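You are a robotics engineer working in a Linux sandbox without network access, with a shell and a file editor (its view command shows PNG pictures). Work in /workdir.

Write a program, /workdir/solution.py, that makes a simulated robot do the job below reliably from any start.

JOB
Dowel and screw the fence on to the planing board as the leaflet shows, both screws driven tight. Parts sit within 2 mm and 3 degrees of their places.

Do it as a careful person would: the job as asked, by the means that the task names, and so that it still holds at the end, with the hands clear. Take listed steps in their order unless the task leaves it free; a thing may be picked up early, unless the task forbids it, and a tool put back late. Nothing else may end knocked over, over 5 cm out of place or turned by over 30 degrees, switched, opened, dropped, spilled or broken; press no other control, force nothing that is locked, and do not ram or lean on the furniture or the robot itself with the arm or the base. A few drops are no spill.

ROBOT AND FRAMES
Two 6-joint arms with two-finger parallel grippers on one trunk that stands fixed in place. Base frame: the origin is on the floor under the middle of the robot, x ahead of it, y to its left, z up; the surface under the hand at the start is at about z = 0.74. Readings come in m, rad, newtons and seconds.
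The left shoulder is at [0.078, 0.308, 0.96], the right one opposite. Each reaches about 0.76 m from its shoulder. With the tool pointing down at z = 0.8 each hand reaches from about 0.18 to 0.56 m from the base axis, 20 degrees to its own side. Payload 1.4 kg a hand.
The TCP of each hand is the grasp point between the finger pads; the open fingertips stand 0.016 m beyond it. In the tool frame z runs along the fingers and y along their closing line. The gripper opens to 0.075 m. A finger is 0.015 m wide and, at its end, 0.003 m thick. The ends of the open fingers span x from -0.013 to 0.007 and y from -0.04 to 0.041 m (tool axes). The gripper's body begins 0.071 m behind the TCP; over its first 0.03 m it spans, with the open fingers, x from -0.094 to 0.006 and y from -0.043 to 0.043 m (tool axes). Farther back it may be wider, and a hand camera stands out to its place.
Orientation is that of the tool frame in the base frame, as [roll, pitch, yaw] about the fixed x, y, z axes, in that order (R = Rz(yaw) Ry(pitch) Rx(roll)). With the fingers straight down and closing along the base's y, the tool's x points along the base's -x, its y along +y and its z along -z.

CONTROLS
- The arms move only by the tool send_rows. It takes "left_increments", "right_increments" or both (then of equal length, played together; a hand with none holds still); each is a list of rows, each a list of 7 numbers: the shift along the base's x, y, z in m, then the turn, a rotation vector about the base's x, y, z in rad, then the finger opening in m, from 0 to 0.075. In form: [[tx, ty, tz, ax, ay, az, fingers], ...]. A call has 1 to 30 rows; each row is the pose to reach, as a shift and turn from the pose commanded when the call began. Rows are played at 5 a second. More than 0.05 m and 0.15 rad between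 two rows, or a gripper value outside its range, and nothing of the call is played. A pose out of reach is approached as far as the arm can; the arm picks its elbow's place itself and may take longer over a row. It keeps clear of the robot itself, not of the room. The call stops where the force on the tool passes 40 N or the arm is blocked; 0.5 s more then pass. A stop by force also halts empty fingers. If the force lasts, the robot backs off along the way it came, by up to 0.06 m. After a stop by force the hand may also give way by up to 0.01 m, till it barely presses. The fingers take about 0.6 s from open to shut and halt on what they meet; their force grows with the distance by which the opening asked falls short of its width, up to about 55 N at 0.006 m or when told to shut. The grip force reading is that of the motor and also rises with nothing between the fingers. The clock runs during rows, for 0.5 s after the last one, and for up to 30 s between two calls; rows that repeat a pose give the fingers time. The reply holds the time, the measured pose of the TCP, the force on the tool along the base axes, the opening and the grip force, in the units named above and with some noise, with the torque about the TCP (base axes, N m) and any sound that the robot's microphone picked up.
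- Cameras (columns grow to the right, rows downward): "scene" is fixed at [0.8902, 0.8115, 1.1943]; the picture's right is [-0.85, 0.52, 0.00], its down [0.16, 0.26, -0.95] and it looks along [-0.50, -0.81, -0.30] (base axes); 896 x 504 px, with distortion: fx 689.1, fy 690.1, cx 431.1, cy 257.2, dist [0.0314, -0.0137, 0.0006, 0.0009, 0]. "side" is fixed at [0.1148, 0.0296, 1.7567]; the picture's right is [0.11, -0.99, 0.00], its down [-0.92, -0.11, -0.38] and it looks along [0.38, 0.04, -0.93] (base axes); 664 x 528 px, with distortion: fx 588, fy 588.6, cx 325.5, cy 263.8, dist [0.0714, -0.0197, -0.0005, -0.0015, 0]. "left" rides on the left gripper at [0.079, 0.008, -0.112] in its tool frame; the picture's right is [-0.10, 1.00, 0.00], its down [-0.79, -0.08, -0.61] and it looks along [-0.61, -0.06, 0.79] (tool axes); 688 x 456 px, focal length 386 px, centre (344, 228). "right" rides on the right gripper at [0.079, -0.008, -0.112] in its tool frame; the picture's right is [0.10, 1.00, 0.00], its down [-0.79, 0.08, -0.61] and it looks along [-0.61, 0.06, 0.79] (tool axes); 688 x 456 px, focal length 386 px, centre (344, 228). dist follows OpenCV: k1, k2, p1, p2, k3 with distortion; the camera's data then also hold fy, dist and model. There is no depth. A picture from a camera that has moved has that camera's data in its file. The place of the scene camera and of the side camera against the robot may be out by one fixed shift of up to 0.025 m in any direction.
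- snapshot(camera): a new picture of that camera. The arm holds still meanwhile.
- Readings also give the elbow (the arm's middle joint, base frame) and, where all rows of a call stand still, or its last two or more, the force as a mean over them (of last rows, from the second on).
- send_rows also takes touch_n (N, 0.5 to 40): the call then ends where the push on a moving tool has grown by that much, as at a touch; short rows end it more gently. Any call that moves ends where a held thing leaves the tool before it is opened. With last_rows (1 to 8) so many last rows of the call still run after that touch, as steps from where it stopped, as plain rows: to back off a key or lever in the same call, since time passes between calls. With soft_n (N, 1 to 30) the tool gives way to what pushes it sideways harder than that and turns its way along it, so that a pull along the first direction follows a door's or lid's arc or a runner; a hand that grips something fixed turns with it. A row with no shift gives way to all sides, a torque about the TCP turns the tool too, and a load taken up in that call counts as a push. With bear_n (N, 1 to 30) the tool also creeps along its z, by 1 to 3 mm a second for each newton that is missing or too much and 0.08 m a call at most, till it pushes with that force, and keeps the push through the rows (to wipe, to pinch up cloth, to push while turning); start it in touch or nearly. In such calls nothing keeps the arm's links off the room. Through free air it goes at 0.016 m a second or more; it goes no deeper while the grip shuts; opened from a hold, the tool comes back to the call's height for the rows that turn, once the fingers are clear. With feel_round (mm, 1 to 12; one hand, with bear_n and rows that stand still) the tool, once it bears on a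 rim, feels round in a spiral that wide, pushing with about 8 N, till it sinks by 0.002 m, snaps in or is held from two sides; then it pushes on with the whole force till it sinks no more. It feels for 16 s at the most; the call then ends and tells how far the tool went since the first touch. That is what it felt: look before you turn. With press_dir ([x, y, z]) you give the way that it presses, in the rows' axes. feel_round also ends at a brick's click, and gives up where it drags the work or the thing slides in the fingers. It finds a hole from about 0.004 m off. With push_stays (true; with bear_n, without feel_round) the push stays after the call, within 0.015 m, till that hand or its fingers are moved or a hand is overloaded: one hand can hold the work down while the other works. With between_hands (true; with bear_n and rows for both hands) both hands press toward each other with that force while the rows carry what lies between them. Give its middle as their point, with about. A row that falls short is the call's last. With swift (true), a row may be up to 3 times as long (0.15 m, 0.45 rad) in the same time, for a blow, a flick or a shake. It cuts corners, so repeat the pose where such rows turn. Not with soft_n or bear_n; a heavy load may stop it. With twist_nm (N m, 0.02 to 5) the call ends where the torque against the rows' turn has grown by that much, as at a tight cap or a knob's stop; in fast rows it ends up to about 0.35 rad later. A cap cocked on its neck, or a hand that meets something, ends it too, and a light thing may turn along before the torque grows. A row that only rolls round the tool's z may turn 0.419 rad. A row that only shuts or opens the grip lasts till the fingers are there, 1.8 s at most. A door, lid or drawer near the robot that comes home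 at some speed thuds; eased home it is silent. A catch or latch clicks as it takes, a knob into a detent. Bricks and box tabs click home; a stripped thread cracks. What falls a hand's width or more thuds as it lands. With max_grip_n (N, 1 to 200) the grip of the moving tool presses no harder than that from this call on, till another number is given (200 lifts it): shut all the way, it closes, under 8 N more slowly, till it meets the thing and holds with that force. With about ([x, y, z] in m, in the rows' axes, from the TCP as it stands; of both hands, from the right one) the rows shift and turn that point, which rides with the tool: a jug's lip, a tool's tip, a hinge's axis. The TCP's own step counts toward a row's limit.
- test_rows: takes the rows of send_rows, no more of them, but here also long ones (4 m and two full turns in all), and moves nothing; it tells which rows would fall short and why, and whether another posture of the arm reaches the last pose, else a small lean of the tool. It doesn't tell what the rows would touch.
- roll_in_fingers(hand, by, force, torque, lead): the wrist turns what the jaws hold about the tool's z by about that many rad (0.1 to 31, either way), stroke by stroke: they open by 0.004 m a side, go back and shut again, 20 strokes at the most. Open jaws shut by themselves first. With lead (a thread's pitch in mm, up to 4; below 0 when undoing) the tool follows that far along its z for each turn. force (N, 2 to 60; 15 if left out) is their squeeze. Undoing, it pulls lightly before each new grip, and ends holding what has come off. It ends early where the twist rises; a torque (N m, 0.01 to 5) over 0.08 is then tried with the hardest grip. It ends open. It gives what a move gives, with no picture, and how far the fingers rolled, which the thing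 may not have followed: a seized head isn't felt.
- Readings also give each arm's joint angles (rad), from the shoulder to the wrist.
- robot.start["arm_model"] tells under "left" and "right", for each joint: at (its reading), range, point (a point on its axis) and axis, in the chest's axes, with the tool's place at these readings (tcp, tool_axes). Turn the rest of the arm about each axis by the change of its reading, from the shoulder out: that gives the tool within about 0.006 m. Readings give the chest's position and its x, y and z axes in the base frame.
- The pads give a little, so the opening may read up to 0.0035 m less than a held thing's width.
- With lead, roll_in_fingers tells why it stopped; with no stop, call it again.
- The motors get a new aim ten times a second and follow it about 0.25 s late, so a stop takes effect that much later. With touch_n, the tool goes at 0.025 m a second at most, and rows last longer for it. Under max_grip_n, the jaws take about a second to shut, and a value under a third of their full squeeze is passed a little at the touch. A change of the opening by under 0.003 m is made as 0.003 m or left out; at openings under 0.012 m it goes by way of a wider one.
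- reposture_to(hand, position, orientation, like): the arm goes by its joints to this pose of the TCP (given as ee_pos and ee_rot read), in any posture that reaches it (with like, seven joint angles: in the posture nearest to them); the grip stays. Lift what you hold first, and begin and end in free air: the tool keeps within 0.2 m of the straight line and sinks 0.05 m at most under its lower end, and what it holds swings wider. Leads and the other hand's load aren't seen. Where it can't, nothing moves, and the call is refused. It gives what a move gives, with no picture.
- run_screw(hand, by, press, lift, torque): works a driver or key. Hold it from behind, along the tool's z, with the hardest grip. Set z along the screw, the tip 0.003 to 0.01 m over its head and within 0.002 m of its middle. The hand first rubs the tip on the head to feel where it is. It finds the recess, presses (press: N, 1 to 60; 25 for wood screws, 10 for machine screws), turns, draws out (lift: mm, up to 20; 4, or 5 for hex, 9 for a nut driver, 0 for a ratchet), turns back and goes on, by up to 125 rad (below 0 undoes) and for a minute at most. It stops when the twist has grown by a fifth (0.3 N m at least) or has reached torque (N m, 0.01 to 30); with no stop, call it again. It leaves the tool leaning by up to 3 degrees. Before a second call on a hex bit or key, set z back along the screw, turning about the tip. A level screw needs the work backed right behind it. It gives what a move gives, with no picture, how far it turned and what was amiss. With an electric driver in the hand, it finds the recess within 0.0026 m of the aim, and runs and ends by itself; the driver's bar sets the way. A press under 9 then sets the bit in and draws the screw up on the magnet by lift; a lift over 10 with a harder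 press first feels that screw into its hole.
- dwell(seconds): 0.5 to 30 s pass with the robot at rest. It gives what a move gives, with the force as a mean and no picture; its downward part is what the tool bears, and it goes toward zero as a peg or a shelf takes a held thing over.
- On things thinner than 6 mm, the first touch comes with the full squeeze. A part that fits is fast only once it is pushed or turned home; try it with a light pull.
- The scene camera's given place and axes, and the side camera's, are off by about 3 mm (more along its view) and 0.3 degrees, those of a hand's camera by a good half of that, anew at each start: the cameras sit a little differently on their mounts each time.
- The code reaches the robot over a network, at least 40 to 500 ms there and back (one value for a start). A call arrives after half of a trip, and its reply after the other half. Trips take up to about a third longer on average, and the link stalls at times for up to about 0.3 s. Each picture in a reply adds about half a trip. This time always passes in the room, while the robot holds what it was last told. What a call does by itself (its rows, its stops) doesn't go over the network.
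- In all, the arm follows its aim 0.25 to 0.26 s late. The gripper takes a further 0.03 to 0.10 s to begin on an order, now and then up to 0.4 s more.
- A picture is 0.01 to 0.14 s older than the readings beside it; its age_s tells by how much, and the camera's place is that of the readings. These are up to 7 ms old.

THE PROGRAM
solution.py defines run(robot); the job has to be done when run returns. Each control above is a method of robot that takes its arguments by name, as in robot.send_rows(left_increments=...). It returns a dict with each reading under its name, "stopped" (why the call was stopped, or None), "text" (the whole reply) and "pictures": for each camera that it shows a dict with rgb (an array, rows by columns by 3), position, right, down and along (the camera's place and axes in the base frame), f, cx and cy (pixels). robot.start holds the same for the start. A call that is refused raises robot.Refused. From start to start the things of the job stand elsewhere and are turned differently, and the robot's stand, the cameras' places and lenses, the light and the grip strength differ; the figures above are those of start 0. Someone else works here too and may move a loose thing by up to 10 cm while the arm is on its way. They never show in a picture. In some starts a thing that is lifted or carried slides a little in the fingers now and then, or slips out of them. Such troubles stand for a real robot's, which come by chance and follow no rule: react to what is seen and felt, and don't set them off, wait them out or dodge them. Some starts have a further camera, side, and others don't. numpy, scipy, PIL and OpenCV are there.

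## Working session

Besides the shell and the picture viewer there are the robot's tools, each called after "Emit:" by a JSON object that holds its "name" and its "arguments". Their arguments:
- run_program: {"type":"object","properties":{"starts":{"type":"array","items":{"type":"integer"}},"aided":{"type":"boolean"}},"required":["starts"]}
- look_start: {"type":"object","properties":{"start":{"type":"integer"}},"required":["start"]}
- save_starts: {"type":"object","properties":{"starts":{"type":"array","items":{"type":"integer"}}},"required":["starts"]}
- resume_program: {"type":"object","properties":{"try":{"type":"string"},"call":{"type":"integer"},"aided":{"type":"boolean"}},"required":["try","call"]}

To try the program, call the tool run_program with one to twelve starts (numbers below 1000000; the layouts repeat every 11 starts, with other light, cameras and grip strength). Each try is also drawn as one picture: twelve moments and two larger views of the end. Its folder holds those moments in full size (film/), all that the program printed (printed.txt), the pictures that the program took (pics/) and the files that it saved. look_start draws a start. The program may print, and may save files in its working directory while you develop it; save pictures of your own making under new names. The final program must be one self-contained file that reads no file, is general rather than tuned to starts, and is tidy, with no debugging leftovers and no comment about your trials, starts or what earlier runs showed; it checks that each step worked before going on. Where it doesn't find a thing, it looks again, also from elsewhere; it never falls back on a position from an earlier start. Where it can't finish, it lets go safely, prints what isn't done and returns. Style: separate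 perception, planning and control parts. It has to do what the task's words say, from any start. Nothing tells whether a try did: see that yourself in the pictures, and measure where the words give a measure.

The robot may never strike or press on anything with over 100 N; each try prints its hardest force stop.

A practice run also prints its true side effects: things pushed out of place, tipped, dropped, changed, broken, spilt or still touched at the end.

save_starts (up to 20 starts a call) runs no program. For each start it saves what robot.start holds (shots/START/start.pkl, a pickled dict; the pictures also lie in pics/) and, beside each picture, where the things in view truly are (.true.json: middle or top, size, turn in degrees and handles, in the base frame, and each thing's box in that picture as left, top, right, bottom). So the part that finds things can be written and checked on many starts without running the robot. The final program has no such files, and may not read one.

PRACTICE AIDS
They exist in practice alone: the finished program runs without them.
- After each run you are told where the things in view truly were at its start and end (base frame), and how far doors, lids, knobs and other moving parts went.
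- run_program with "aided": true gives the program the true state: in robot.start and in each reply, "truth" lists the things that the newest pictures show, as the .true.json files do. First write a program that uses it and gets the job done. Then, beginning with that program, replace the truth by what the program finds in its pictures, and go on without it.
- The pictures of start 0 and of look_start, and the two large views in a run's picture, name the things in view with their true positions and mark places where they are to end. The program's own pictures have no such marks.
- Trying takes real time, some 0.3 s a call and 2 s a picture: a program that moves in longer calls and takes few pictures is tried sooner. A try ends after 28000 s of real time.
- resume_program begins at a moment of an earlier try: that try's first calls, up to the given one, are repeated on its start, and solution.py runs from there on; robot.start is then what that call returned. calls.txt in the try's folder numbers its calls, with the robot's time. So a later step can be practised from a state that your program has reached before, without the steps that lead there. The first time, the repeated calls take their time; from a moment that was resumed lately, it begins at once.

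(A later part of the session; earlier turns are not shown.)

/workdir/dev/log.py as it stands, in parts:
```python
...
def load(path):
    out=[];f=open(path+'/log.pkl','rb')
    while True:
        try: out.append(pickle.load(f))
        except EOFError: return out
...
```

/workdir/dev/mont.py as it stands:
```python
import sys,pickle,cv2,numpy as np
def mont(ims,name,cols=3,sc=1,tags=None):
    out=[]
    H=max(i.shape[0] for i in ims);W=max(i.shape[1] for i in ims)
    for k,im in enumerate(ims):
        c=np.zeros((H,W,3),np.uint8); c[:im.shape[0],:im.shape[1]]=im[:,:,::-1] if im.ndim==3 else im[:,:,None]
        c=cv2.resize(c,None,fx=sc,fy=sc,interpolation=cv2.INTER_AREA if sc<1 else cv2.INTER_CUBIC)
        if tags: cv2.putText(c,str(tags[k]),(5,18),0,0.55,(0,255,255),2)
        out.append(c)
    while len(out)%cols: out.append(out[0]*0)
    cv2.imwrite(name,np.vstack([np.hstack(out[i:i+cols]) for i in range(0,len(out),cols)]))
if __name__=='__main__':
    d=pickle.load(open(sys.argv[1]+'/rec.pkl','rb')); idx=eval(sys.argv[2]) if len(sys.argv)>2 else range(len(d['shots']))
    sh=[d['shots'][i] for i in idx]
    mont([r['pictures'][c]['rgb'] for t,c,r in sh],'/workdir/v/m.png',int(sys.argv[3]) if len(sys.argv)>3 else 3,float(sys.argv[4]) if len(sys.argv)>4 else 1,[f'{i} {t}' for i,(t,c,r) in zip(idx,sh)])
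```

```bash
cd /workdir; ls; ls src dev runs; wc -l src/* dev/*.py; cat src/00_head.py src/10_arm.py
```

```text
dev
pics
runs
shots
solution.py
src
start0
v
dev:
__pycache__
build.py
e1.py
harness.py
kin.py
log.py
mont.py
sol.py
vis0.py
xp.py

runs:
002_start0
003_start13
003_start6
003_start9
004_start0
005_start0

src:
00_head.py
10_arm.py
20_view.py
22_things.py
40_hand.py
  134 src/00_head.py
  159 src/10_arm.py
  241 src/20_view.py
   27 src/22_things.py
  132 src/40_hand.py
    6 dev/build.py
   23 dev/e1.py
   55 dev/harness.py
   55 dev/kin.py
   17 dev/log.py
   15 dev/mont.py
  693 dev/sol.py
   98 dev/vis0.py
   37 dev/xp.py
 1692 total
"""Dowel and screw the fence on to the planing board.

The file has five parts: geometry, the arm's model, perception, planning and
control. The steps of the job follow at the end.
"""
import functools
import itertools

import cv2
import numpy as np
from scipy import ndimage
from scipy.optimize import least_squares
from scipy.spatial.transform import Rotation

DEG = np.pi / 180
UP = np.array([0.0, 0.0, 1.0])
TABLE = 0.74


class Trouble(Exception):
    """A step did not work out."""


# =============================================================================
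# Geometry
# =============================================================================

def rot_x(a):
    c, s = np.cos(a), np.sin(a)
    return np.array([[1, 0, 0], [0, c, -s], [0, s, c]])


def rot_y(a):
    c, s = np.cos(a), np.sin(a)
    return np.array([[c, 0, s], [0, 1, 0], [-s, 0, c]])


def rot_z(a):
    c, s = np.cos(a), np.sin(a)
    return np.array([[c, -s, 0], [s, c, 0], [0, 0, 1]])


def rot_exp(vector):
    return cv2.Rodrigues(np.array(vector, float))[0]


def rot_log(matrix):
    return Rotation.from_matrix(matrix).as_rotvec()


def pose(rotation=np.eye(3), place=(0, 0, 0)):
    out = np.eye(4)
    out[:3, :3] = rotation
    out[:3, 3] = place
    return out


def flat_pose(x, y, yaw, z=TABLE):
    return pose(rot_z(yaw), (x, y, z))


def inverse(frame):
    return pose(frame[:3, :3].T, -frame[:3, :3].T @ frame[:3, 3])


def apply(frame, points):
    return np.asarray(points, float) @ frame[:3, :3].T + frame[:3, 3]


def twist_exp(twist):
    return pose(rot_exp(twist[3:]), twist[:3])


def twist_log(frame):
    return np.r_[frame[:3, 3], rot_log(frame[:3, :3])]


def shifted(frame, shift):
    return pose(frame[:3, :3], frame[:3, 3] + shift)


def raised(frame, height):
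    return shifted(frame, UP * height)


def blend(a, b, share):
    turn = rot_exp(share * rot_log(b[:3, :3] @ a[:3, :3].T))
    return pose(turn @ a[:3, :3], a[:3, 3] + share * (b[:3, 3] - a[:3, 3]))


def gap(a, b):
    """Distance and angle between two poses."""
    return norm(a[:3, 3] - b[:3, 3]), norm(rot_log(a[:3, :3] @ b[:3, :3].T))


def yaw_of(frame):
    return np.arctan2(frame[1, 0], frame[0, 0])


def wrap(angle, period=2 * np.pi):
    return (angle + period / 2) % period - period / 2


def norm(vector):
    return float(np.linalg.norm(vector))


def unit(vectors):
    vectors = np.asarray(vectors, float)
    return vectors / (np.linalg.norm(vectors, axis=-1, keepdims=True) + 1e-12)


def turn_between(a, b):
    """The least rotation that takes direction a to direction b."""
    axis = np.cross(a, b)
    return rot_exp(unit(axis) * np.arctan2(norm(axis), np.dot(a, b)))


def adjoint(frame):
    """Takes a twist about the frame's origin and axes into the parent frame."""
    rotation = frame[:3, :3]
    lever = np.cross(frame[:3, 3], rotation.T).T
    return np.block([[rotation, lever], [np.zeros((3, 3)), rotation]])


def spread(shift, turn):
    """Covariance of a twist, from standard deviations in m and rad."""
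    return np.diag(np.r_[np.ones(3) * shift, np.ones(3) * turn] ** 2)


def aim(yaw, tilt=0.0, side=0.0):
    """Tool orientation: fingers down, swung forward along yaw by tilt and to its left by side."""
    return rot_z(yaw) @ rot_x(side) @ rot_y(-tilt) @ np.diag([-1.0, 1.0, -1.0])


# =============================================================================
# The arm's model: kinematics, and what separates the true pose from the reading
# =============================================================================

class Kinematics:
    """Closed-form kinematics. Joints: base, shoulder, elbow, wrist pitch, wrist yaw, roll."""

    TOOL = np.array([[0.0, 0, 1], [0, 1, 0], [-1, 0, 0]])
    MASSES = (1.5, 1.0, 0.5, 1.0)

    def __init__(self, model, chest):
        used = [0, 1, 3, 4, 5, 6]
        rest = np.array([0, 0, np.pi / 2, 0, np.pi / 2, 0])
        at, limits, points, axes = (np.array(model[k], float)[used] for k in ("at", "range", "point", "axis"))
        chain, joints = pose(place=chest), []
        for turn, point, axis in zip(rest - at, points, unit(axes)):
            joints.append(apply(chain, point))
            rotation = rot_exp(axis * turn)
            chain = chain @ pose(rotation, point - rotation @ point)
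        tcp = apply(chain, model["tcp"])
        self.base = np.r_[joints[0][:2], joints[1][2]]
        self.shoulder = joints[1][0] - joints[0][0]
        self.upper = joints[2][2] - joints[1][2]
        self.fore = (joints[3] - joints[2])[[0, 2]]
        self.wrist = joints[4][0] - joints[3][0]
        self.hand = np.array([joints[3][2] - tcp[2], 0, tcp[0] - joints[4][0]])
        sense = np.sign(axes[0][2])
        limits[4] = np.pi / 2 - limits[4]
        limits = np.sort(limits * np.array([sense, 1, 1, 1, sense, sense])[:, None])
        self.low, self.high = limits.T

    def chain(self, q):
        """The tool's pose, and a point and an axis for each joint."""
        turn = rot_z(q[0])
        slope = q[1] + q[2] - np.pi / 2
        pitched = turn @ rot_y(slope + q[3])
        shoulder = self.base + turn[:, 0] * self.shoulder
        elbow = shoulder + turn @ rot_y(q[1])[:, 2] * self.upper
        wrist = elbow + turn @ rot_y(slope) @ [self.fore[0], 0, self.fore[1]]
        centre = wrist + pitched[:, 0] * self.wrist
        rotation = pitched @ rot_z(q[4]) @ rot_x(q[5]) @ self.TOOL
        points = np.array([self.base, shoulder, elbow, wrist, centre, centre])
        axes = np.array([UP, turn[:, 1], turn[:, 1], turn[:, 1], pitched[:, 2], rotation[:, 2]])
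        return pose(rotation, centre + rotation @ self.hand), points, axes

    def forward(self, q):
        return self.chain(q)[0]

    def solve(self, tool):
        """Joint angles for a pose, and the length that the arm could still stretch."""
        centre = tool[:3, 3] - tool[:3, :3] @ self.hand - self.base
        azimuth = np.arctan2(centre[1], centre[0])
        m = rot_z(-azimuth) @ tool[:3, :3] @ self.TOOL.T
        pitch = np.arctan2(-m[2, 0], m[0, 0])
        x = np.hypot(centre[0], centre[1]) - self.shoulder - self.wrist * np.cos(pitch)
        z = centre[2] + self.wrist * np.sin(pitch)
        a, b, span = self.upper, np.hypot(*self.fore), np.hypot(x, z)
        bend = np.arccos(min(1, max(-1, (span ** 2 - a * a - b * b) / (2 * a * b))))
        shoulder = np.pi / 2 - np.arctan2(z, x) - np.arctan2(b * np.sin(bend), a + b * np.cos(bend))
        elbow = bend + np.arctan2(self.fore[1], self.fore[0])
        q = np.array([azimuth, shoulder, elbow, pitch - shoulder - elbow + np.pi / 2,
                      np.arcsin(min(1, max(-1, m[1, 0]))), np.arctan2(-m[1, 2], m[1, 1])])
        return q, a + b - span

    def joints(self, tool):
        return self.solve(tool)[0]

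    def room(self, tool):
        """How far inside the workspace a pose lies, in m; 0.1 rad to a joint's stop counts as 0.01."""
        q, stretch = self.solve(tool)
        return min(stretch, 0.1 * np.min(q - self.low), 0.1 * np.min(self.high - q))

    def weight_torques(self, q, load=0.0):
        tool, points, axes = self.chain(q)
        centres = [(points[1] + points[2]) / 2, (points[2] + points[3]) / 2, points[4],
                   points[4] + 0.055 * axes[5], tool[:3, 3]]
        masses = np.r_[self.MASSES, load]
        carried = masses * (np.array([1, 2, 3, 5, 5]) >= np.arange(6)[:, None])
        lever = carried @ np.array(centres) - carried.sum(1)[:, None] * points
        return 9.81 * (axes[:, 1] * lever[:, 0] - axes[:, 0] * lever[:, 1])


class Calibration:
    """Estimates both arms' joint offsets, sag and camera mounts from sightings of flat-lying things."""

    PRIOR_MEAN = np.r_[np.zeros(6), np.array([0.03, 0.15, 0.35, 0.35]) * DEG, np.zeros(6)]
    PRIOR_SPREAD = np.r_[np.array([0.6, 1.0, 1.5, 1.6, 1.5, 2.5]) * DEG, np.array([0.05, 0.15, 0.3, 0.3]) * DEG,
                         np.full(3, 0.0015), np.full(3, 0.15 * DEG)]
    PLAY = spread(0.0007, 0.13 * DEG)

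    def __init__(self, kinematics):
        self.kinematics = kinematics
        self.terms = {side: self.PRIOR_MEAN.copy() for side in kinematics}
        self.lift = 0.0
        self.marks = []
        self.sightings = []

    def _true(self, side, q, torques, terms, lift):
        bent = q + terms[:6]
        bent[1:5] += terms[6:10] * torques[1:5]
        return raised(self.kinematics[side].forward(bent), lift)

    def true(self, side, read, load=0.0):
        """Where the tool truly is at this reading."""
        arm = self.kinematics[side]
        q = arm.joints(read)
        return self._true(side, q, arm.weight_torques(q, load), self.terms[side], self.lift)

    def reading(self, side, true, load=0.0):
        """The reading at which the tool truly has this pose."""
        arm, terms = self.kinematics[side], self.terms[side]
        q = arm.joints(raised(true, -self.lift)) - terms[:6]
        q[1:5] -= terms[6:10] * arm.weight_torques(q, load)[1:5]
        return arm.forward(q)

    def mount(self, side, given):
        return given @ twist_exp(self.terms[side][10:])

    def new_mark(self, frame):
        self.marks.append(np.r_[frame[:2, 3], yaw_of(frame)])
        return len(self.marks) - 1

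    def mark(self, index):
        return flat_pose(*self.marks[index])

    def add(self, view, mark, fit):
        """Takes in the fit of a mark in a view and solves again."""
        arm = self.kinematics[view.side]
        q = arm.joints(view.read)
        covariance = np.linalg.inv(fit.information + np.linalg.inv(spread(0.1, 0.5))) + self.PLAY
        weight = np.linalg.inv(np.linalg.cholesky(covariance))
        self.sightings.append((view.side, q, arm.weight_torques(q), view.given_mount,
                               inverse(view.mount) @ fit.in_tool, weight, mark))
        self._solve()

    def _solve(self):
        sides = list(self.kinematics)

        def unpack(x):
            return dict(zip(sides, x[:32].reshape(2, 16))), x[32], x[33:].reshape(-1, 3)

        def residuals(x):
            terms, lift, marks = unpack(x)
            out = [(terms[side] - self.PRIOR_MEAN) / self.PRIOR_SPREAD for side in sides]
            out.append([lift / 0.003])
            out.append((marks - self.marks).ravel() / 0.5)
            for side, q, torques, given, seen, weight, mark in self.sightings:
                camera = given @ twist_exp(terms[side][10:])
                tool = self._true(side, q, torques, terms[side], lift)
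                error = weight @ twist_log(camera @ seen @ inverse(flat_pose(*marks[mark])) @ tool)
                out.append(error / (1 + error @ error / 25) ** 0.25)
            return np.concatenate(out)

        start = np.r_[self.terms[sides[0]], self.terms[sides[1]], self.lift, np.ravel(self.marks)]
        found = least_squares(residuals, start, x_scale=0.01, method="lm", ftol=1e-3, xtol=1e-5).x
        self.terms, self.lift, marks = unpack(found)
        self.marks = list(marks)
```

```bash
cd /workdir; cat src/20_view.py src/22_things.py
```

```text
# =============================================================================
# Perception: pictures, and fitting the edges of known shapes to them
# =============================================================================

# A finger, slice by slice from its tip: z, thickness, far x. Its near side is flat.
FINGER = np.array([[0.0180, 0.0012, 0.000], [0.0160, 0.0028, -0.002], [-0.009, 0.006, -0.025],
                   [-0.034, 0.017, -0.051], [-0.052, 0.024, -0.094], [-0.070, 0.025, -0.094]])
FINGER_NEAR = 0.0065
PALM = -0.060


def sample(image, pixels):
    """Bilinear lookup at an array of (column, row) pairs."""
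    pixels = np.asarray(pixels, np.float32)
    flat = pixels.reshape(-1, 2)
    padded = np.zeros((-(-len(flat) // 1024) * 1024 or 1024, 2), np.float32)
    padded[:len(flat)] = flat
    found = cv2.remap(image, padded.reshape(-1, 1024, 2), None, cv2.INTER_LINEAR, borderMode=cv2.BORDER_REPLICATE)
    return found.reshape((-1,) + image.shape[2:])[:len(flat)].reshape(pixels.shape[:-1] + image.shape[2:])


def grow(mask, pixels):
    disc = cv2.getStructuringElement(cv2.MORPH_ELLIPSE, (2 * pixels + 1, 2 * pixels + 1))
    return cv2.dilate(mask.astype(np.uint8), disc) > 0


class View:
    """A hand camera's picture, with its colours told apart and the camera's calibrated pose."""

    def __init__(self, picture, side, read, opening, calibration, load=0.0):
        self.side, self.read, self.opening = side, read, opening
        self.calibration, self.load = calibration, load
        self.rgb = picture["rgb"].astype(np.float32)
        self.linear = (self.rgb / 255) ** 2.2
        self.focal = picture["f"]
        self.centre = np.array([picture["cx"], picture["cy"]]) - 0.5
        self.size = np.array(self.rgb.shape[1::-1])
        u, _, v = np.linalg.svd(np.c_[picture["right"], picture["down"], picture["along"]])
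        self.given_mount = inverse(read) @ pose(u @ v, picture["position"])
        self.update()
        self.gripper = self._gripper_mask()
        self.hidden = grow(self.gripper, 5)
        self._classify()

    def update(self):
        """Takes over the latest calibration."""
        self.tool = self.calibration.true(self.side, self.read, self.load)
        self.mount = self.calibration.mount(self.side, self.given_mount)
        self.camera = self.tool @ self.mount

    def pixels(self, in_camera):
        return self.focal * in_camera[..., :2] / np.maximum(in_camera[..., 2:], 1e-3) + self.centre

    def project(self, points):
        return self.pixels(apply(inverse(self.camera), points))

    def project_held(self, in_tool):
        return self.pixels(apply(inverse(self.mount), in_tool))

    def rays(self, pixels):
        flat = (np.asarray(pixels, float) - self.centre) / self.focal
        return unit(np.concatenate([flat, np.ones_like(flat[..., :1])], -1)) @ self.camera[:3, :3].T

    def on_level(self, pixels, height):
        """The points at that height which the pixels show."""
        rays = self.rays(pixels)
        return self.camera[:3, 3] + rays * ((height - self.camera[2, 3]) / np.minimum(rays[..., 2:], -1e-3))

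    def shows(self, pixels, border=3):
        inside = np.all((pixels >= border) & (pixels <= self.size - 1 - border), -1)
        return inside & (sample(self.hidden.astype(np.float32), pixels) < 0.5)

    def outline(self, pixels):
        """Mask of the convex hull of some pixels."""
        mask = np.zeros(self.rgb.shape[:2], np.uint8)
        corners = np.round(np.clip(np.reshape(pixels, (-1, 2)), -4000, 4000)).astype(np.int32)
        cv2.fillConvexPoly(mask, cv2.convexHull(corners), 1)
        return mask > 0

    def _gripper_mask(self):
        mask = self.outline(self.project_held(list(itertools.product((-0.094, FINGER_NEAR), (-0.046, 0.046), (-0.09, PALM)))))
        for sign in (-1, 1):
            for slab in zip(FINGER, FINGER[1:]):
                corners = [(x, sign * (self.opening / 2 + y), z)
                           for z, thick, far in slab for x in (far, FINGER_NEAR) for y in (0, thick)]
                mask |= self.outline(self.project_held(corners))
        return mask

    def _classify(self):
        """Colours as log ratios against the bench's green, which takes out the camera's cast."""
        smooth = cv2.GaussianBlur(self.rgb, (0, 0), 0.9) + 4
        red, blue = np.log(smooth[..., 0] / smooth[..., 1]), np.log(smooth[..., 2] / smooth[..., 1])
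        palm = self.project_held(np.mgrid[0.006:0.007:1, -0.03:0.03:30j, -0.08:-0.072:6j].reshape(3, -1).T)
        green = np.array([np.median(sample(red, palm)) - 0.19, np.median(sample(blue, palm)) - 0.22])
        level = 3 * np.median(sample(smooth[..., 1].copy(), palm))
        for _ in range(5):
            near = (np.hypot(red - green[0], blue - green[1]) < 0.08) & ~self.hidden
            if near.sum() > 1500:
                green = np.array([red[near].mean(), blue[near].mean()])
                level = np.median(smooth[..., 1][near])
        self.red, self.blue = red - green[0], blue - green[1]
        self.light = np.log(smooth[..., 1] / level)
        seen = ~self.gripper
        self.bench = seen & (np.abs(self.red) < 0.11) & (self.blue < 0.16) & (self.blue > -0.3)
        self.floor = seen & (self.blue > 0.4) & (self.red < 0.1)
        self.walnut = seen & (self.red + 0.55 * self.blue > 0.37) & (self.red > 0.27) & (self.light < 0.25)
        self.wood = seen & (self.red > 0.16) & (self.blue < 0.14) & ~self.walnut


class Shape:
    """Points along the sharp edges of a solid. Each has the normal of the face it bounds and a way out of that face."""

    def __init__(self):
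        self.points, self.normals, self.outward = (np.zeros((0, 3)) for _ in range(3))
        self.rim = np.zeros(0, bool)

    def _add(self, points, normal, outward, rim):
        self.points = np.r_[self.points, points]
        self.normals = np.r_[self.normals, np.broadcast_to(normal, points.shape)]
        self.outward = np.r_[self.outward, np.broadcast_to(outward, points.shape)]
        self.rim = np.r_[self.rim, np.full(len(points), rim)]

    def edge(self, a, b, normal, outward, pitch=0.005):
        count = max(3, int(norm(np.subtract(b, a)) / pitch))
        share = (np.arange(count)[:, None] + 0.5) / count
        self._add(np.add(a, share * np.subtract(b, a)), normal, outward, False)

    def face(self, low, high, normal, pitch=0.005, skip=()):
        """The four edges of an axis-parallel face."""
        axes = [k for k in range(3) if normal[k] == 0]
        for across, along in (axes, axes[::-1]):
            for sign, level in ((-1, low[across]), (1, high[across])):
                a, b, outward = np.array(low, float), np.array(high, float), np.eye(3)[across] * sign
                a[across] = b[across] = level
                if not any(np.allclose(outward, way) for way in skip):
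                    self.edge(a, b, normal, outward, pitch)

    def hole(self, centre, radius, count=12):
        angles = np.arange(count) * 2 * np.pi / count
        ring = np.c_[np.cos(angles), np.sin(angles), np.zeros(count)]
        self._add(np.add(centre, radius * ring), UP, -ring, True)


class Fit:
    """A shape's pose in the tool frame, and how well the picture bears it out."""

    def __init__(self, view, in_tool, information, expected, matched, scatter):
        self.in_tool, self.information, self.world = in_tool, information, view.tool @ in_tool
        self.expected, self.matched, self.scatter = expected, matched, scatter
        self.share = matched / max(expected, 1)


def find_edges(view, pixels, across, reach, inside, outside):
    """Looks along each normal for the step from an inside to an outside mask; gives its offset and whether it was found."""
    steps = np.arange(-reach - 3, reach + 3.01, 0.5)
    line = pixels[:, None] + steps[None, :, None] * across[:, None]
    along = across[:, None, ::-1] * [1, -1]
    colour = sum(sample(view.linear, line + k * along) for k in (-1, 0, 1)) / 3
    change = colour[:, 2:] - colour[:, :-2]
    root = np.sqrt(colour + 1e-3)
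    strength = np.linalg.norm(root[:, 2:] - root[:, :-2], axis=-1)
    peak = np.zeros_like(strength, bool)
    peak[:, 5:-5] = (strength[:, 5:-5] >= strength[:, 4:-6]) & (strength[:, 5:-5] >= strength[:, 6:-4])
    middle = line[:, 1:-1]
    peak &= sample(inside, middle - 2.2 * across[:, None]) > 0.5
    peak &= sample(outside, middle + 2.2 * across[:, None]) > 0.5
    score = peak * np.minimum(strength, 0.15) * np.exp(-0.5 * (steps[1:-1] / reach) ** 2)
    best, rows = np.clip(np.argmax(score, 1), 4, score.shape[1] - 5), np.arange(len(pixels))
    window = change[rows[:, None], best[:, None] + np.arange(-4, 5)]
    weights = np.einsum("nkc,nc->nk", window, unit(window[:, 4]))
    weights = np.maximum(weights - 0.35 * weights[:, 4:5], 0)
    weights[:, 5:] *= np.cumprod(weights[:, 5:] > 0, 1)
    weights[:, 3::-1] *= np.cumprod(weights[:, 3::-1] > 0, 1)
    offset = steps[1:-1][best] + 0.5 * (weights @ np.arange(-4, 5)) / (weights.sum(1) + 1e-12)
    return offset, (score[rows, best] > 0) & (strength[rows, best] > 0.018)


def fit_shape(view, shape, in_tool, covariance, inside, outside=None, reaches=(8, 5, 3, 2, 2), covered=None):
    """Refines a shape's pose in the tool frame from its edges, with a Gaussian prior on a twist about the TCP."""
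    prior, start = np.linalg.inv(covariance), in_tool
    to_camera = inverse(view.mount)
    inside = inside.astype(np.float32)
    outside = np.ones_like(inside) if outside is None else outside.astype(np.float32)
    anything = np.ones_like(inside)
    for reach in reaches:
        frame = to_camera @ in_tool
        points = apply(frame, shape.points)
        normals, outward = shape.normals @ frame[:3, :3].T, shape.outward @ frame[:3, :3].T
        pixels = view.pixels(points)
        tangent = unit(view.pixels(points + 1e-4 * np.cross(normals, outward)) - pixels)
        across = tangent[:, ::-1] * [1, -1]
        across *= np.sign(np.sum((view.pixels(points + 1e-4 * outward) - pixels) * across, 1))[:, None]
        use = (np.sum(unit(points) * normals, 1) < -0.08) & (points[:, 2] > 0.03) & view.shows(pixels)
        use &= ~shape.rim | (reach <= 3)
        if covered is not None:
            use &= sample(covered.astype(np.float32), pixels) < 0.5
        if use.sum() < 6:
            return Fit(view, start, np.zeros((6, 6)), int(use.sum()), 0, 9.0)
        pixels, across, rim = pixels[use], across[use], shape.rim[use]
        offset, found = find_edges(view, pixels, across, reach, inside, outside)
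        if rim.any():
            offset[rim], found[rim] = find_edges(view, pixels[rim], across[rim], reach, inside, anything)
        edges = pixels + offset[:, None] * across
        found &= view.shows(edges)
        for _ in range(3):
            held = apply(in_tool, shape.points[use])
            seen = apply(to_camera, held)
            miss = np.sum((view.pixels(seen) - edges) * across, 1)
            pull = np.c_[across, -np.sum(across * seen[:, :2], 1) / seen[:, 2]] * (view.focal / seen[:, 2:]) @ to_camera[:3, :3]
            jacobian = np.c_[pull, np.cross(held, pull)]
            weight = found / (1 + (miss / (0.25 * reach)) ** 2) / 0.5 ** 2
            information = jacobian.T @ (jacobian * weight[:, None])
            gradient = jacobian.T @ (weight * miss) + prior @ twist_log(in_tool @ inverse(start))
            in_tool = twist_exp(-np.linalg.solve(information + prior, gradient)) @ in_tool
    good = found & (np.abs(miss) < 0.9)
    fit = Fit(view, in_tool, information, int(use.sum()), int(good.sum()), np.median(np.abs(miss[found])) if found.any() else 9.0)
    fit.edges, fit.good = edges, good
    return fit


def align_roughly(view, shape, in_tool, covariance, evidence, margins=(0.02, 0.015, 0.011, 0.008, 0.006, 0.004, 0.003)):
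    """Cross-entropy search for the pose at which the outline has evidence inside it and none outside."""
    random = np.random.default_rng(0)
    keep = np.flatnonzero(~shape.rim)[::2]
    to_camera, mean = inverse(view.mount), np.zeros(6)
    scale = view.focal / norm(apply(to_camera, in_tool[:3, 3]))
    for margin in margins:
        blurred = cv2.GaussianBlur(evidence.astype(np.float32), (0, 0), 0.4 * margin * scale)
        blurred[[0, -1]] = blurred[:, [0, -1]] = 0
        twists = random.multivariate_normal(mean, covariance, 500)
        turns = Rotation.from_rotvec(twists[:, 3:]).as_matrix()
        score = 0
        for sign in (1, -1):
            points = apply(in_tool, shape.points[keep] - sign * margin * shape.outward[keep])
            moved = points @ turns.transpose(0, 2, 1) + twists[:, None, :3]
            score = score + sign * sample(blurred, view.pixels(apply(to_camera, moved))).sum(1)
        best = twists[np.argsort(-score)[:35]]
        mean, covariance = best.mean(0), 1.4 * np.cov(best.T) + 1e-12 * np.eye(6)
    return twist_exp(mean) @ in_tool


# The parts, each in a frame whose origin is under its middle.
BED_SIZE = np.array([0.19, 0.26, 0.024])
BED_STEP, BED_REBATE = -0.045, 0.016
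FENCE_SEAT = pose(place=(0.025, -0.085, BED_SIZE[2]))
DOWEL_HOLES = apply(FENCE_SEAT, [(-0.053, 0, 0), (0.053, 0, 0)])
PILOT_HOLES = apply(FENCE_SEAT, [(-0.020, 0, 0), (0.020, 0, 0)])
FENCE_SIZE = np.array([0.14, 0.04, 0.022])
STAND_SIZE = np.array([0.12, 0.03, 0.032])
BLOCK_SIZE = np.array([0.19, 0.07, 0.07])
DOWEL_RADIUS, DOWEL_LENGTH = 0.004, 0.030


def bed_shape():
    shape = Shape()
    x, y, z = BED_SIZE * (0.5, 0.5, 1)
    shape.face((BED_STEP, -y, z), (x, y, z), UP)
    shape.face((-x, -y, BED_REBATE), (BED_STEP, y, BED_REBATE), UP, skip=[(1, 0, 0)])
    for centre in DOWEL_HOLES:
        shape.hole(centre, DOWEL_RADIUS)
    for centre in PILOT_HOLES:
        shape.hole(centre, 0.00135, 6)
    return shape


BED = bed_shape()
```

```bash
cd /workdir; cat src/40_hand.py dev/harness.py dev/build.py dev/log.py dev/e1.py
```

```text
# =============================================================================
# Control: one arm
# =============================================================================

class Link:
    """The robot's calls, with the latest readings kept."""

    def __init__(self, robot):
        self.robot = robot
        self.readings = dict(robot.start)

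    def call(self, name, **arguments):
        reply = getattr(self.robot, name)(**arguments)
        self.readings.update(reply)
        return reply


class Hand:
    """Moves one tool. Goals are true poses in the base frame; the calibration turns them into readings."""

    STIFFNESS = 700.0
    FRICTION_BAND = np.array([0.0025, 0.006, 0.005, 0.006, 0.005, 0.004])

    def __init__(self, link, side, kinematics, calibration):
        self.link, self.side, self.arm, self.calibration = link, side, kinematics, calibration
        self.command = self.read
        self.asked = min(self.opening, 0.075)
        self.bias = np.zeros(6)
        self.load = 0.0

    def _reading(self, name):
        return self.link.readings[f"{self.side}_{name}"]

    @property
    def read(self):
        return pose(Rotation.from_euler("xyz", self._reading("ee_rot")).as_matrix(), self._reading("ee_pos"))

    @property
    def tool(self):
        return self.calibration.true(self.side, self.read, self.load)

    @property
    def force(self):
        return np.array(self._reading("ft_force"))

    @property
    def opening(self):
        return self._reading("grip_width")

    def reading_for(self, goal):
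        return self.calibration.reading(self.side, goal, self.load)

    def room(self, goal):
        return min(self.arm.room(goal) + 0.01, self.arm.room(self.reading_for(goal)))

    def look(self):
        picture = self.link.call("snapshot", camera=self.side)["pictures"][self.side]
        return View(picture, self.side, self.read, self.opening, self.calibration, self.load)

    def play(self, commands, opening=None, **options):
        """Sends commanded poses as rows. Tells whether they all ran; if not, the command is taken from the readings."""
        if opening is not None:
            self.asked = opening
        while commands:
            rows = [[*(c[:3, 3] - self.command[:3, 3]), *rot_log(c[:3, :3] @ self.command[:3, :3].T), self.asked]
                    for c in commands[:30]]
            count = next((k for k, row in enumerate(rows) if norm(row[3:6]) > 2.4), len(rows))
            before = self.arm.joints(self.read)
            self.reply = self.link.call("send_rows", **{f"{self.side}_increments": np.array(rows[:count]).tolist()}, **options)
            self.command, commands = commands[count - 1], commands[count:]
            cut = bool(self.reply["stopped"]) or "out of reach" in self.reply["text"]
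            if cut or "bear_n" in options:
                self.command = shifted(self.read, -self.force / self.STIFFNESS)
                self.bias[:] = 0
                return not cut
            self._observe_friction(before)
        return True

    def _observe_friction(self, before):
        """A joint that has just moved trails its command by its friction band; the rest is bias."""
        q = self.arm.joints(self.read)
        lead = self.arm.joints(self.command) - q
        moved = np.abs(q - before) > 0.002
        self.bias += 0.6 * moved * (lead - np.sign(q - before) * self.FRICTION_BAND - self.bias)
        self.bias = np.clip(self.bias, lead - 1.6 * self.FRICTION_BAND, lead + 1.6 * self.FRICTION_BAND)

    def _command_for(self, goal, way=None):
        """The command that brings the joints to the goal against their friction, coming from the pose way."""
        q = self.arm.joints(self.reading_for(goal))
        step = q - self.arm.joints(self.read if way is None else self.reading_for(way))
        slack = np.clip(self.arm.joints(self.command) - self.arm.joints(self.read) - self.bias, -self.FRICTION_BAND, self.FRICTION_BAND)
        share = np.clip(np.abs(step) / 0.0012, 0, 1)
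        return self.arm.forward(q + self.bias + share * np.sign(step) * self.FRICTION_BAND + (1 - share) * 0.5 * slack)

    @staticmethod
    def _paced(path, step, turn):
        """Rows along a dense path, easing in and out."""
        cost = np.r_[0, np.cumsum([max(d / step, a / turn) + 1e-9 for d, a in map(gap, path, path[1:])])]
        count = int(np.ceil(cost[-1] + min(2.0, cost[-1])))
        speed = np.minimum(1, np.minimum(np.arange(count) + 0.7, np.arange(count)[::-1] + 0.3) / 2)
        marks = np.interp(np.cumsum(speed) / speed.sum() * cost[-1], cost, np.arange(len(path)))
        return [blend(path[min(int(m), len(path) - 2)], path[min(int(m), len(path) - 2) + 1], m - min(int(m), len(path) - 2)) for m in marks]

    def follow(self, goals, opening=None, step=0.035, turn=0.125):
        """Runs through a dense path of true poses."""
        path = [self.command] + [self.reading_for(goal) for goal in goals[:-1]] + [self._command_for(goals[-1], goals[-2])]
        return self.play(self._paced(path, step, turn), opening)

    def line(self, goal, opening=None, step=0.015, turn=0.08, **options):
        """Straight to the goal."""
        return self.play(self._paced([self.command, self._command_for(goal)], step, turn), opening, **options)

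    def settle(self, goal, within=0.0005, tries=6):
        """Corrects until the readings put the tool at the goal."""
        for _ in range(tries):
            distance, angle = gap(self.tool, goal)
            if distance < within and angle < 0.25 * DEG + 3 * within:
                return True
            self.line(goal)
        return gap(self.tool, goal)[0] < 2 * within

    def nudge(self, shift, step=0.01, hold=0, **options):
        """Shifts the command itself, as in contact."""
        count = max(1, int(np.ceil(norm(shift) / step)))
        rows = [shifted(self.command, np.multiply(shift, (k + 1) / count)) for k in range(count)]
        return self.play(rows + rows[-1:] * hold, **options)

    def grip(self, opening, **options):
        self.play([self.command] * 4, opening, **options)
        return self.opening

import pickle,time,os,traceback
np.set_printoptions(precision=4,suppress=True,linewidth=170)
class Rec:
    def __init__(s,robot): s.r=robot; s.start=robot.start; s.Refused=robot.Refused; s.calls=[]; s.f=open('log.pkl','wb'); s.put('start',{},robot.start)
    def put(s,n,a,rep):
        r={k:v for k,v in rep.items() if k!='pictures'}
        r['pictures']={c:{**p,'rgb':cv2.imencode('.png',p['rgb'],[cv2.IMWRITE_PNG_COMPRESSION,1])[1]} for c,p in rep.get('pictures',{}).items()}
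        pickle.dump((n,a,r),s.f); s.f.flush(); s.calls.append(n)
    def __getattr__(s,n):
        def f(**a):
            rep=getattr(s.r,n)(**a); s.put(n,a,rep); return rep
        return f
def extra(rep): return [l for l in rep['text'].split('\n') if not l.startswith(('left_','right_','chest','clock','right joints','left joints'))]
def mm(v,n=1): return np.round(np.asarray(v)*1000,n)
def dg(v,n=2): return np.round(np.asarray(v)/DEG,n)
def truth(link,name,cam='side'):
    return [t for t in link.call('snapshot',camera=cam)['truth'] if t['name'].startswith(name)]
def setup(robot,state=None):
    rec=Rec(robot); link=Link(rec)
    if state is None:
        kin={s:Kinematics(robot.start['arm_model'][s],robot.start['chest position']) for s in ('left','right')}
        cal=Calibration(kin); H={s:Hand(link,s,kin[s],cal) for s in kin}; return rec,link,cal,H,{}
    S=pickle.load(open(state,'rb')); kin={}
    for s in S['kin']: kin[s]=Kinematics.__new__(Kinematics); kin[s].__dict__=S['kin'][s]
    cal=Calibration(kin); cal.__dict__.update(S['cal']); link.readings={**S['readings'],**robot.start}; H={s:Hand(link,s,kin[s],cal) for s in kin}
    for s in H: H[s].__dict__.update(S['hands'][s])
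    return rec,link,cal,H,S['extra']
def checkpoint(rec,link,cal,H,extra={}):
    n=len(rec.calls)-1; print('CHECKPOINT',n)
    pickle.dump(dict(kin={s:k.__dict__ for s,k in cal.kinematics.items()},cal={k:v for k,v in cal.__dict__.items() if k!='kinematics'},readings={k:v for k,v in link.readings.items() if k!='pictures'},
       hands={s:{k:getattr(h,k) for k in ('command','asked','bias','load')} for s,h in H.items()},extra=extra),open(f'state{n}.pkl','wb'))
def jmove(h,goal,opening=None):
    a,b=h.arm.joints(h.tool),h.arm.joints(goal)
    if h.room(goal)<0: print('NO ROOM',h.room(goal))
    ok=h.follow([h.arm.forward(a+(b-a)*t) for t in np.linspace(0,1,12)[1:]],opening)
    if not ok: print('CUT',extra(h.reply))
def see_bed(h,cal,first=False):
    v=h.look(); X=inverse(v.tool)@cal.mark(0)
    n=sum(s[0]==h.side for s in cal.sightings)
    C=spread(.01,3*DEG) if n==0 else spread(.004,1*DEG)
    X=align_roughly(v,BED,X,C,v.wood*1.-v.bench)
    f=fit_shape(v,BED,X,C,v.wood); e=twist_log(f.in_tool@inverse(inverse(v.tool)@cal.mark(0)))
    print('bed',h.side,f.matched,f.expected,round(f.scatter,2),mm(e[:3]),dg(e[3:]))
    if f.share>.6: cal.add(v,0,f)
    return v,f
def calibrate(robot,link,cal,H,left=False):
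    t=[t for t in robot.start['truth'] if 'bed' in t['name']][0]
    B=flat_pose(*t['centre'][:2],(t['yaw']-90)*DEG); cal.new_mark(B); c=raised(B,.024)[:3,3]
    for s,L in (('right',[(0,0,0,.33),(10,25,0,.27),(50,-10,10,.26),(105,-30,0,.22),(-30,10,0,.26)]),('left',[(-30,5,0,.33),(-60,25,0,.3),(-20,10,-15,.3)] if left else [])):
        for yaw,tilt,side,d in L:
            R=aim(yaw*DEG,tilt*DEG,side*DEG); p=c-d*R@[-.42,0,.907]-R@[.079,0,-.112]
            while H[s].room(pose(R,p))<.01: p[:2]+=unit((H[s].arm.base-p)[:2])*.01
            jmove(H[s],pose(R,p),.075); see_bed(H[s],cal)
        if left and s=='right': jmove(H[s],pose(aim(0,10*DEG),[.32,-.33,.98]))
    print('bed mark',cal.marks[0],'true',t['centre'],t['yaw'])
import glob,sys
src=''.join(open(f).read() for f in sorted(glob.glob('/workdir/src/*.py')))
open('/workdir/dev/sol.py','w').write(src)
if len(sys.argv)>1 and sys.argv[1]=='final': open('/workdir/solution.py','w').write(src)
elif len(sys.argv)>1:
    open('/workdir/solution.py','w').write(src+'\n'+open('/workdir/dev/harness.py').read()+'\n'+open(sys.argv[1]).read())
import sys,pickle,cv2,numpy as np,glob
sys.path.insert(0,'/workdir/dev')
from mont import mont
def load(path):
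    out=[];f=open(path+'/log.pkl','rb')
    while True:
        try: out.append(pickle.load(f))
        except EOFError: return out
def pic(p): return {**p,'rgb':cv2.imdecode(p['rgb'],1)}
def last(k=1): return sorted(glob.glob('/workdir/runs/*'))[-k]
if __name__=='__main__':
    path=sys.argv[1] if sys.argv[1]!='-' else last()
    L=load(path); sh=[(i,a['camera'],r['pictures'][a['camera']]) for i,(n,a,r) in enumerate(L) if n=='snapshot']
    print(path,' '.join(f'{i}{c[0:2]}' for i,c,p in sh))
    sel=eval(sys.argv[2]); sh=sh[sel] if isinstance(sel,slice) else [s for s in sh if s[0] in sel]
    crop=eval(sys.argv[5]) if len(sys.argv)>5 else (0,0,999,999)
    mont([pic(p)['rgb'][crop[1]:crop[3],crop[0]:crop[2]] for i,c,p in sh],'/workdir/v/m.png',int(sys.argv[3]),float(sys.argv[4]),[f'{i}{c}' for i,c,p in sh])
def run(robot):
    rec,link,cal,H,_=setup(robot); h=H['right']
    t0=time.process_time(); calibrate(robot,link,cal,H); print('cpu',time.process_time()-t0)
    B=cal.mark(0)
    checkpoint(rec,link,cal,H)
    g=pose(aim(100*DEG,-30*DEG),apply(B,DOWEL_HOLES[1]+[0,0,.05]))
    jmove(h,g,0.0); rng=np.random.default_rng(0)
    for k in range(8):
        out=[]
        for i in range(4):
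            out.append(mm(h.tool[:3,3]-g[:3,3])); h.line(g)
        print(*out,dg(gap(h.tool,g)[1]),mm(h.bias,0))
        g=shifted(g,rng.normal(0,.002,3)); h.line(g)
    see_bed(h,cal)
    B=cal.mark(0)
    for yaw,tilt,p in ((10,0,(0,0)),(10,30,(0.03,0)),(10,60,(-.025,0)),(100,-25,(.03,0))):
        R=aim(yaw*DEG,tilt*DEG); top=apply(B,[*p,.024]); corner=np.array([.0065 if tilt>=0 else -.002,0,.016])
        g=pose(R,top-R@corner)
        jmove(h,raised(g,.05)); h.line(raised(g,.008)); h.settle(raised(g,.008))
        ok=h.nudge([0,0,-.02],step=.002,touch_n=3); a=h.tool; F=h.force
        h.nudge([0,0,-.003],hold=3)
        print('touch',tilt,ok,mm(a[:3,3]-g[:3,3]),F,mm(h.tool[:3,3]-g[:3,3]),h.force)
        h.look(); h.line(raised(g,.05))
```

View /workdir/start0/pics/000_scene.png

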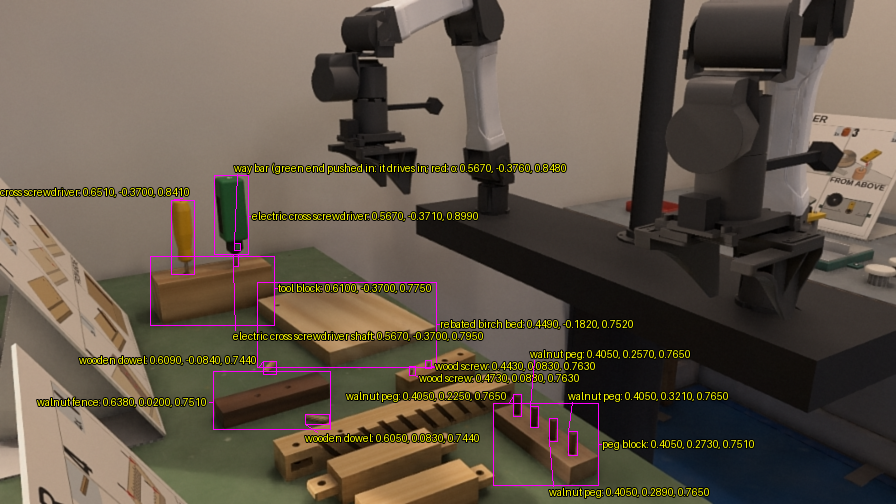

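View /workdir/start0/pics/000_side.png

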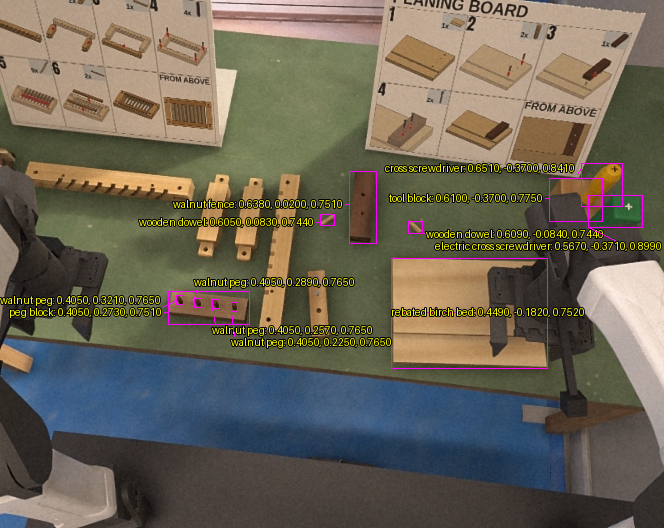

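```bash
cd /workdir; python3 dev/log.py runs/005_start0 "slice(0,10)" 3 0.6; cat shots/0/*side*.true.json | python3 -c "
import json,sys
d=json.load(sys.stdin)
for t in (d if isinstance(d,list) else d.get('things',d)): print(t)
"; ls shots/0 shots/0/pics
```

```text
runs/005_start0 2ri 4ri 6ri 8ri 11ri 53ri 64ri 76ri 88ri 100ri
shots/0:
pics
start.pkl

shots/0/pics:
000_left.json
000_left.png
000_left.true.json
000_right.json
000_right.png
000_right.true.json
000_scene.json
000_scene.png
000_scene.true.json
000_side.json
000_side.png
000_side.true.jsoncat: 'shots/0/*side*.true.json': No such file or directory
Traceback (most recent call last):
  File "<string>", line 3, in <module>
    d=json.load(sys.stdin)
json.decoder.JSONDecodeError: Expecting value: line 1 column 1 (char 0)
```

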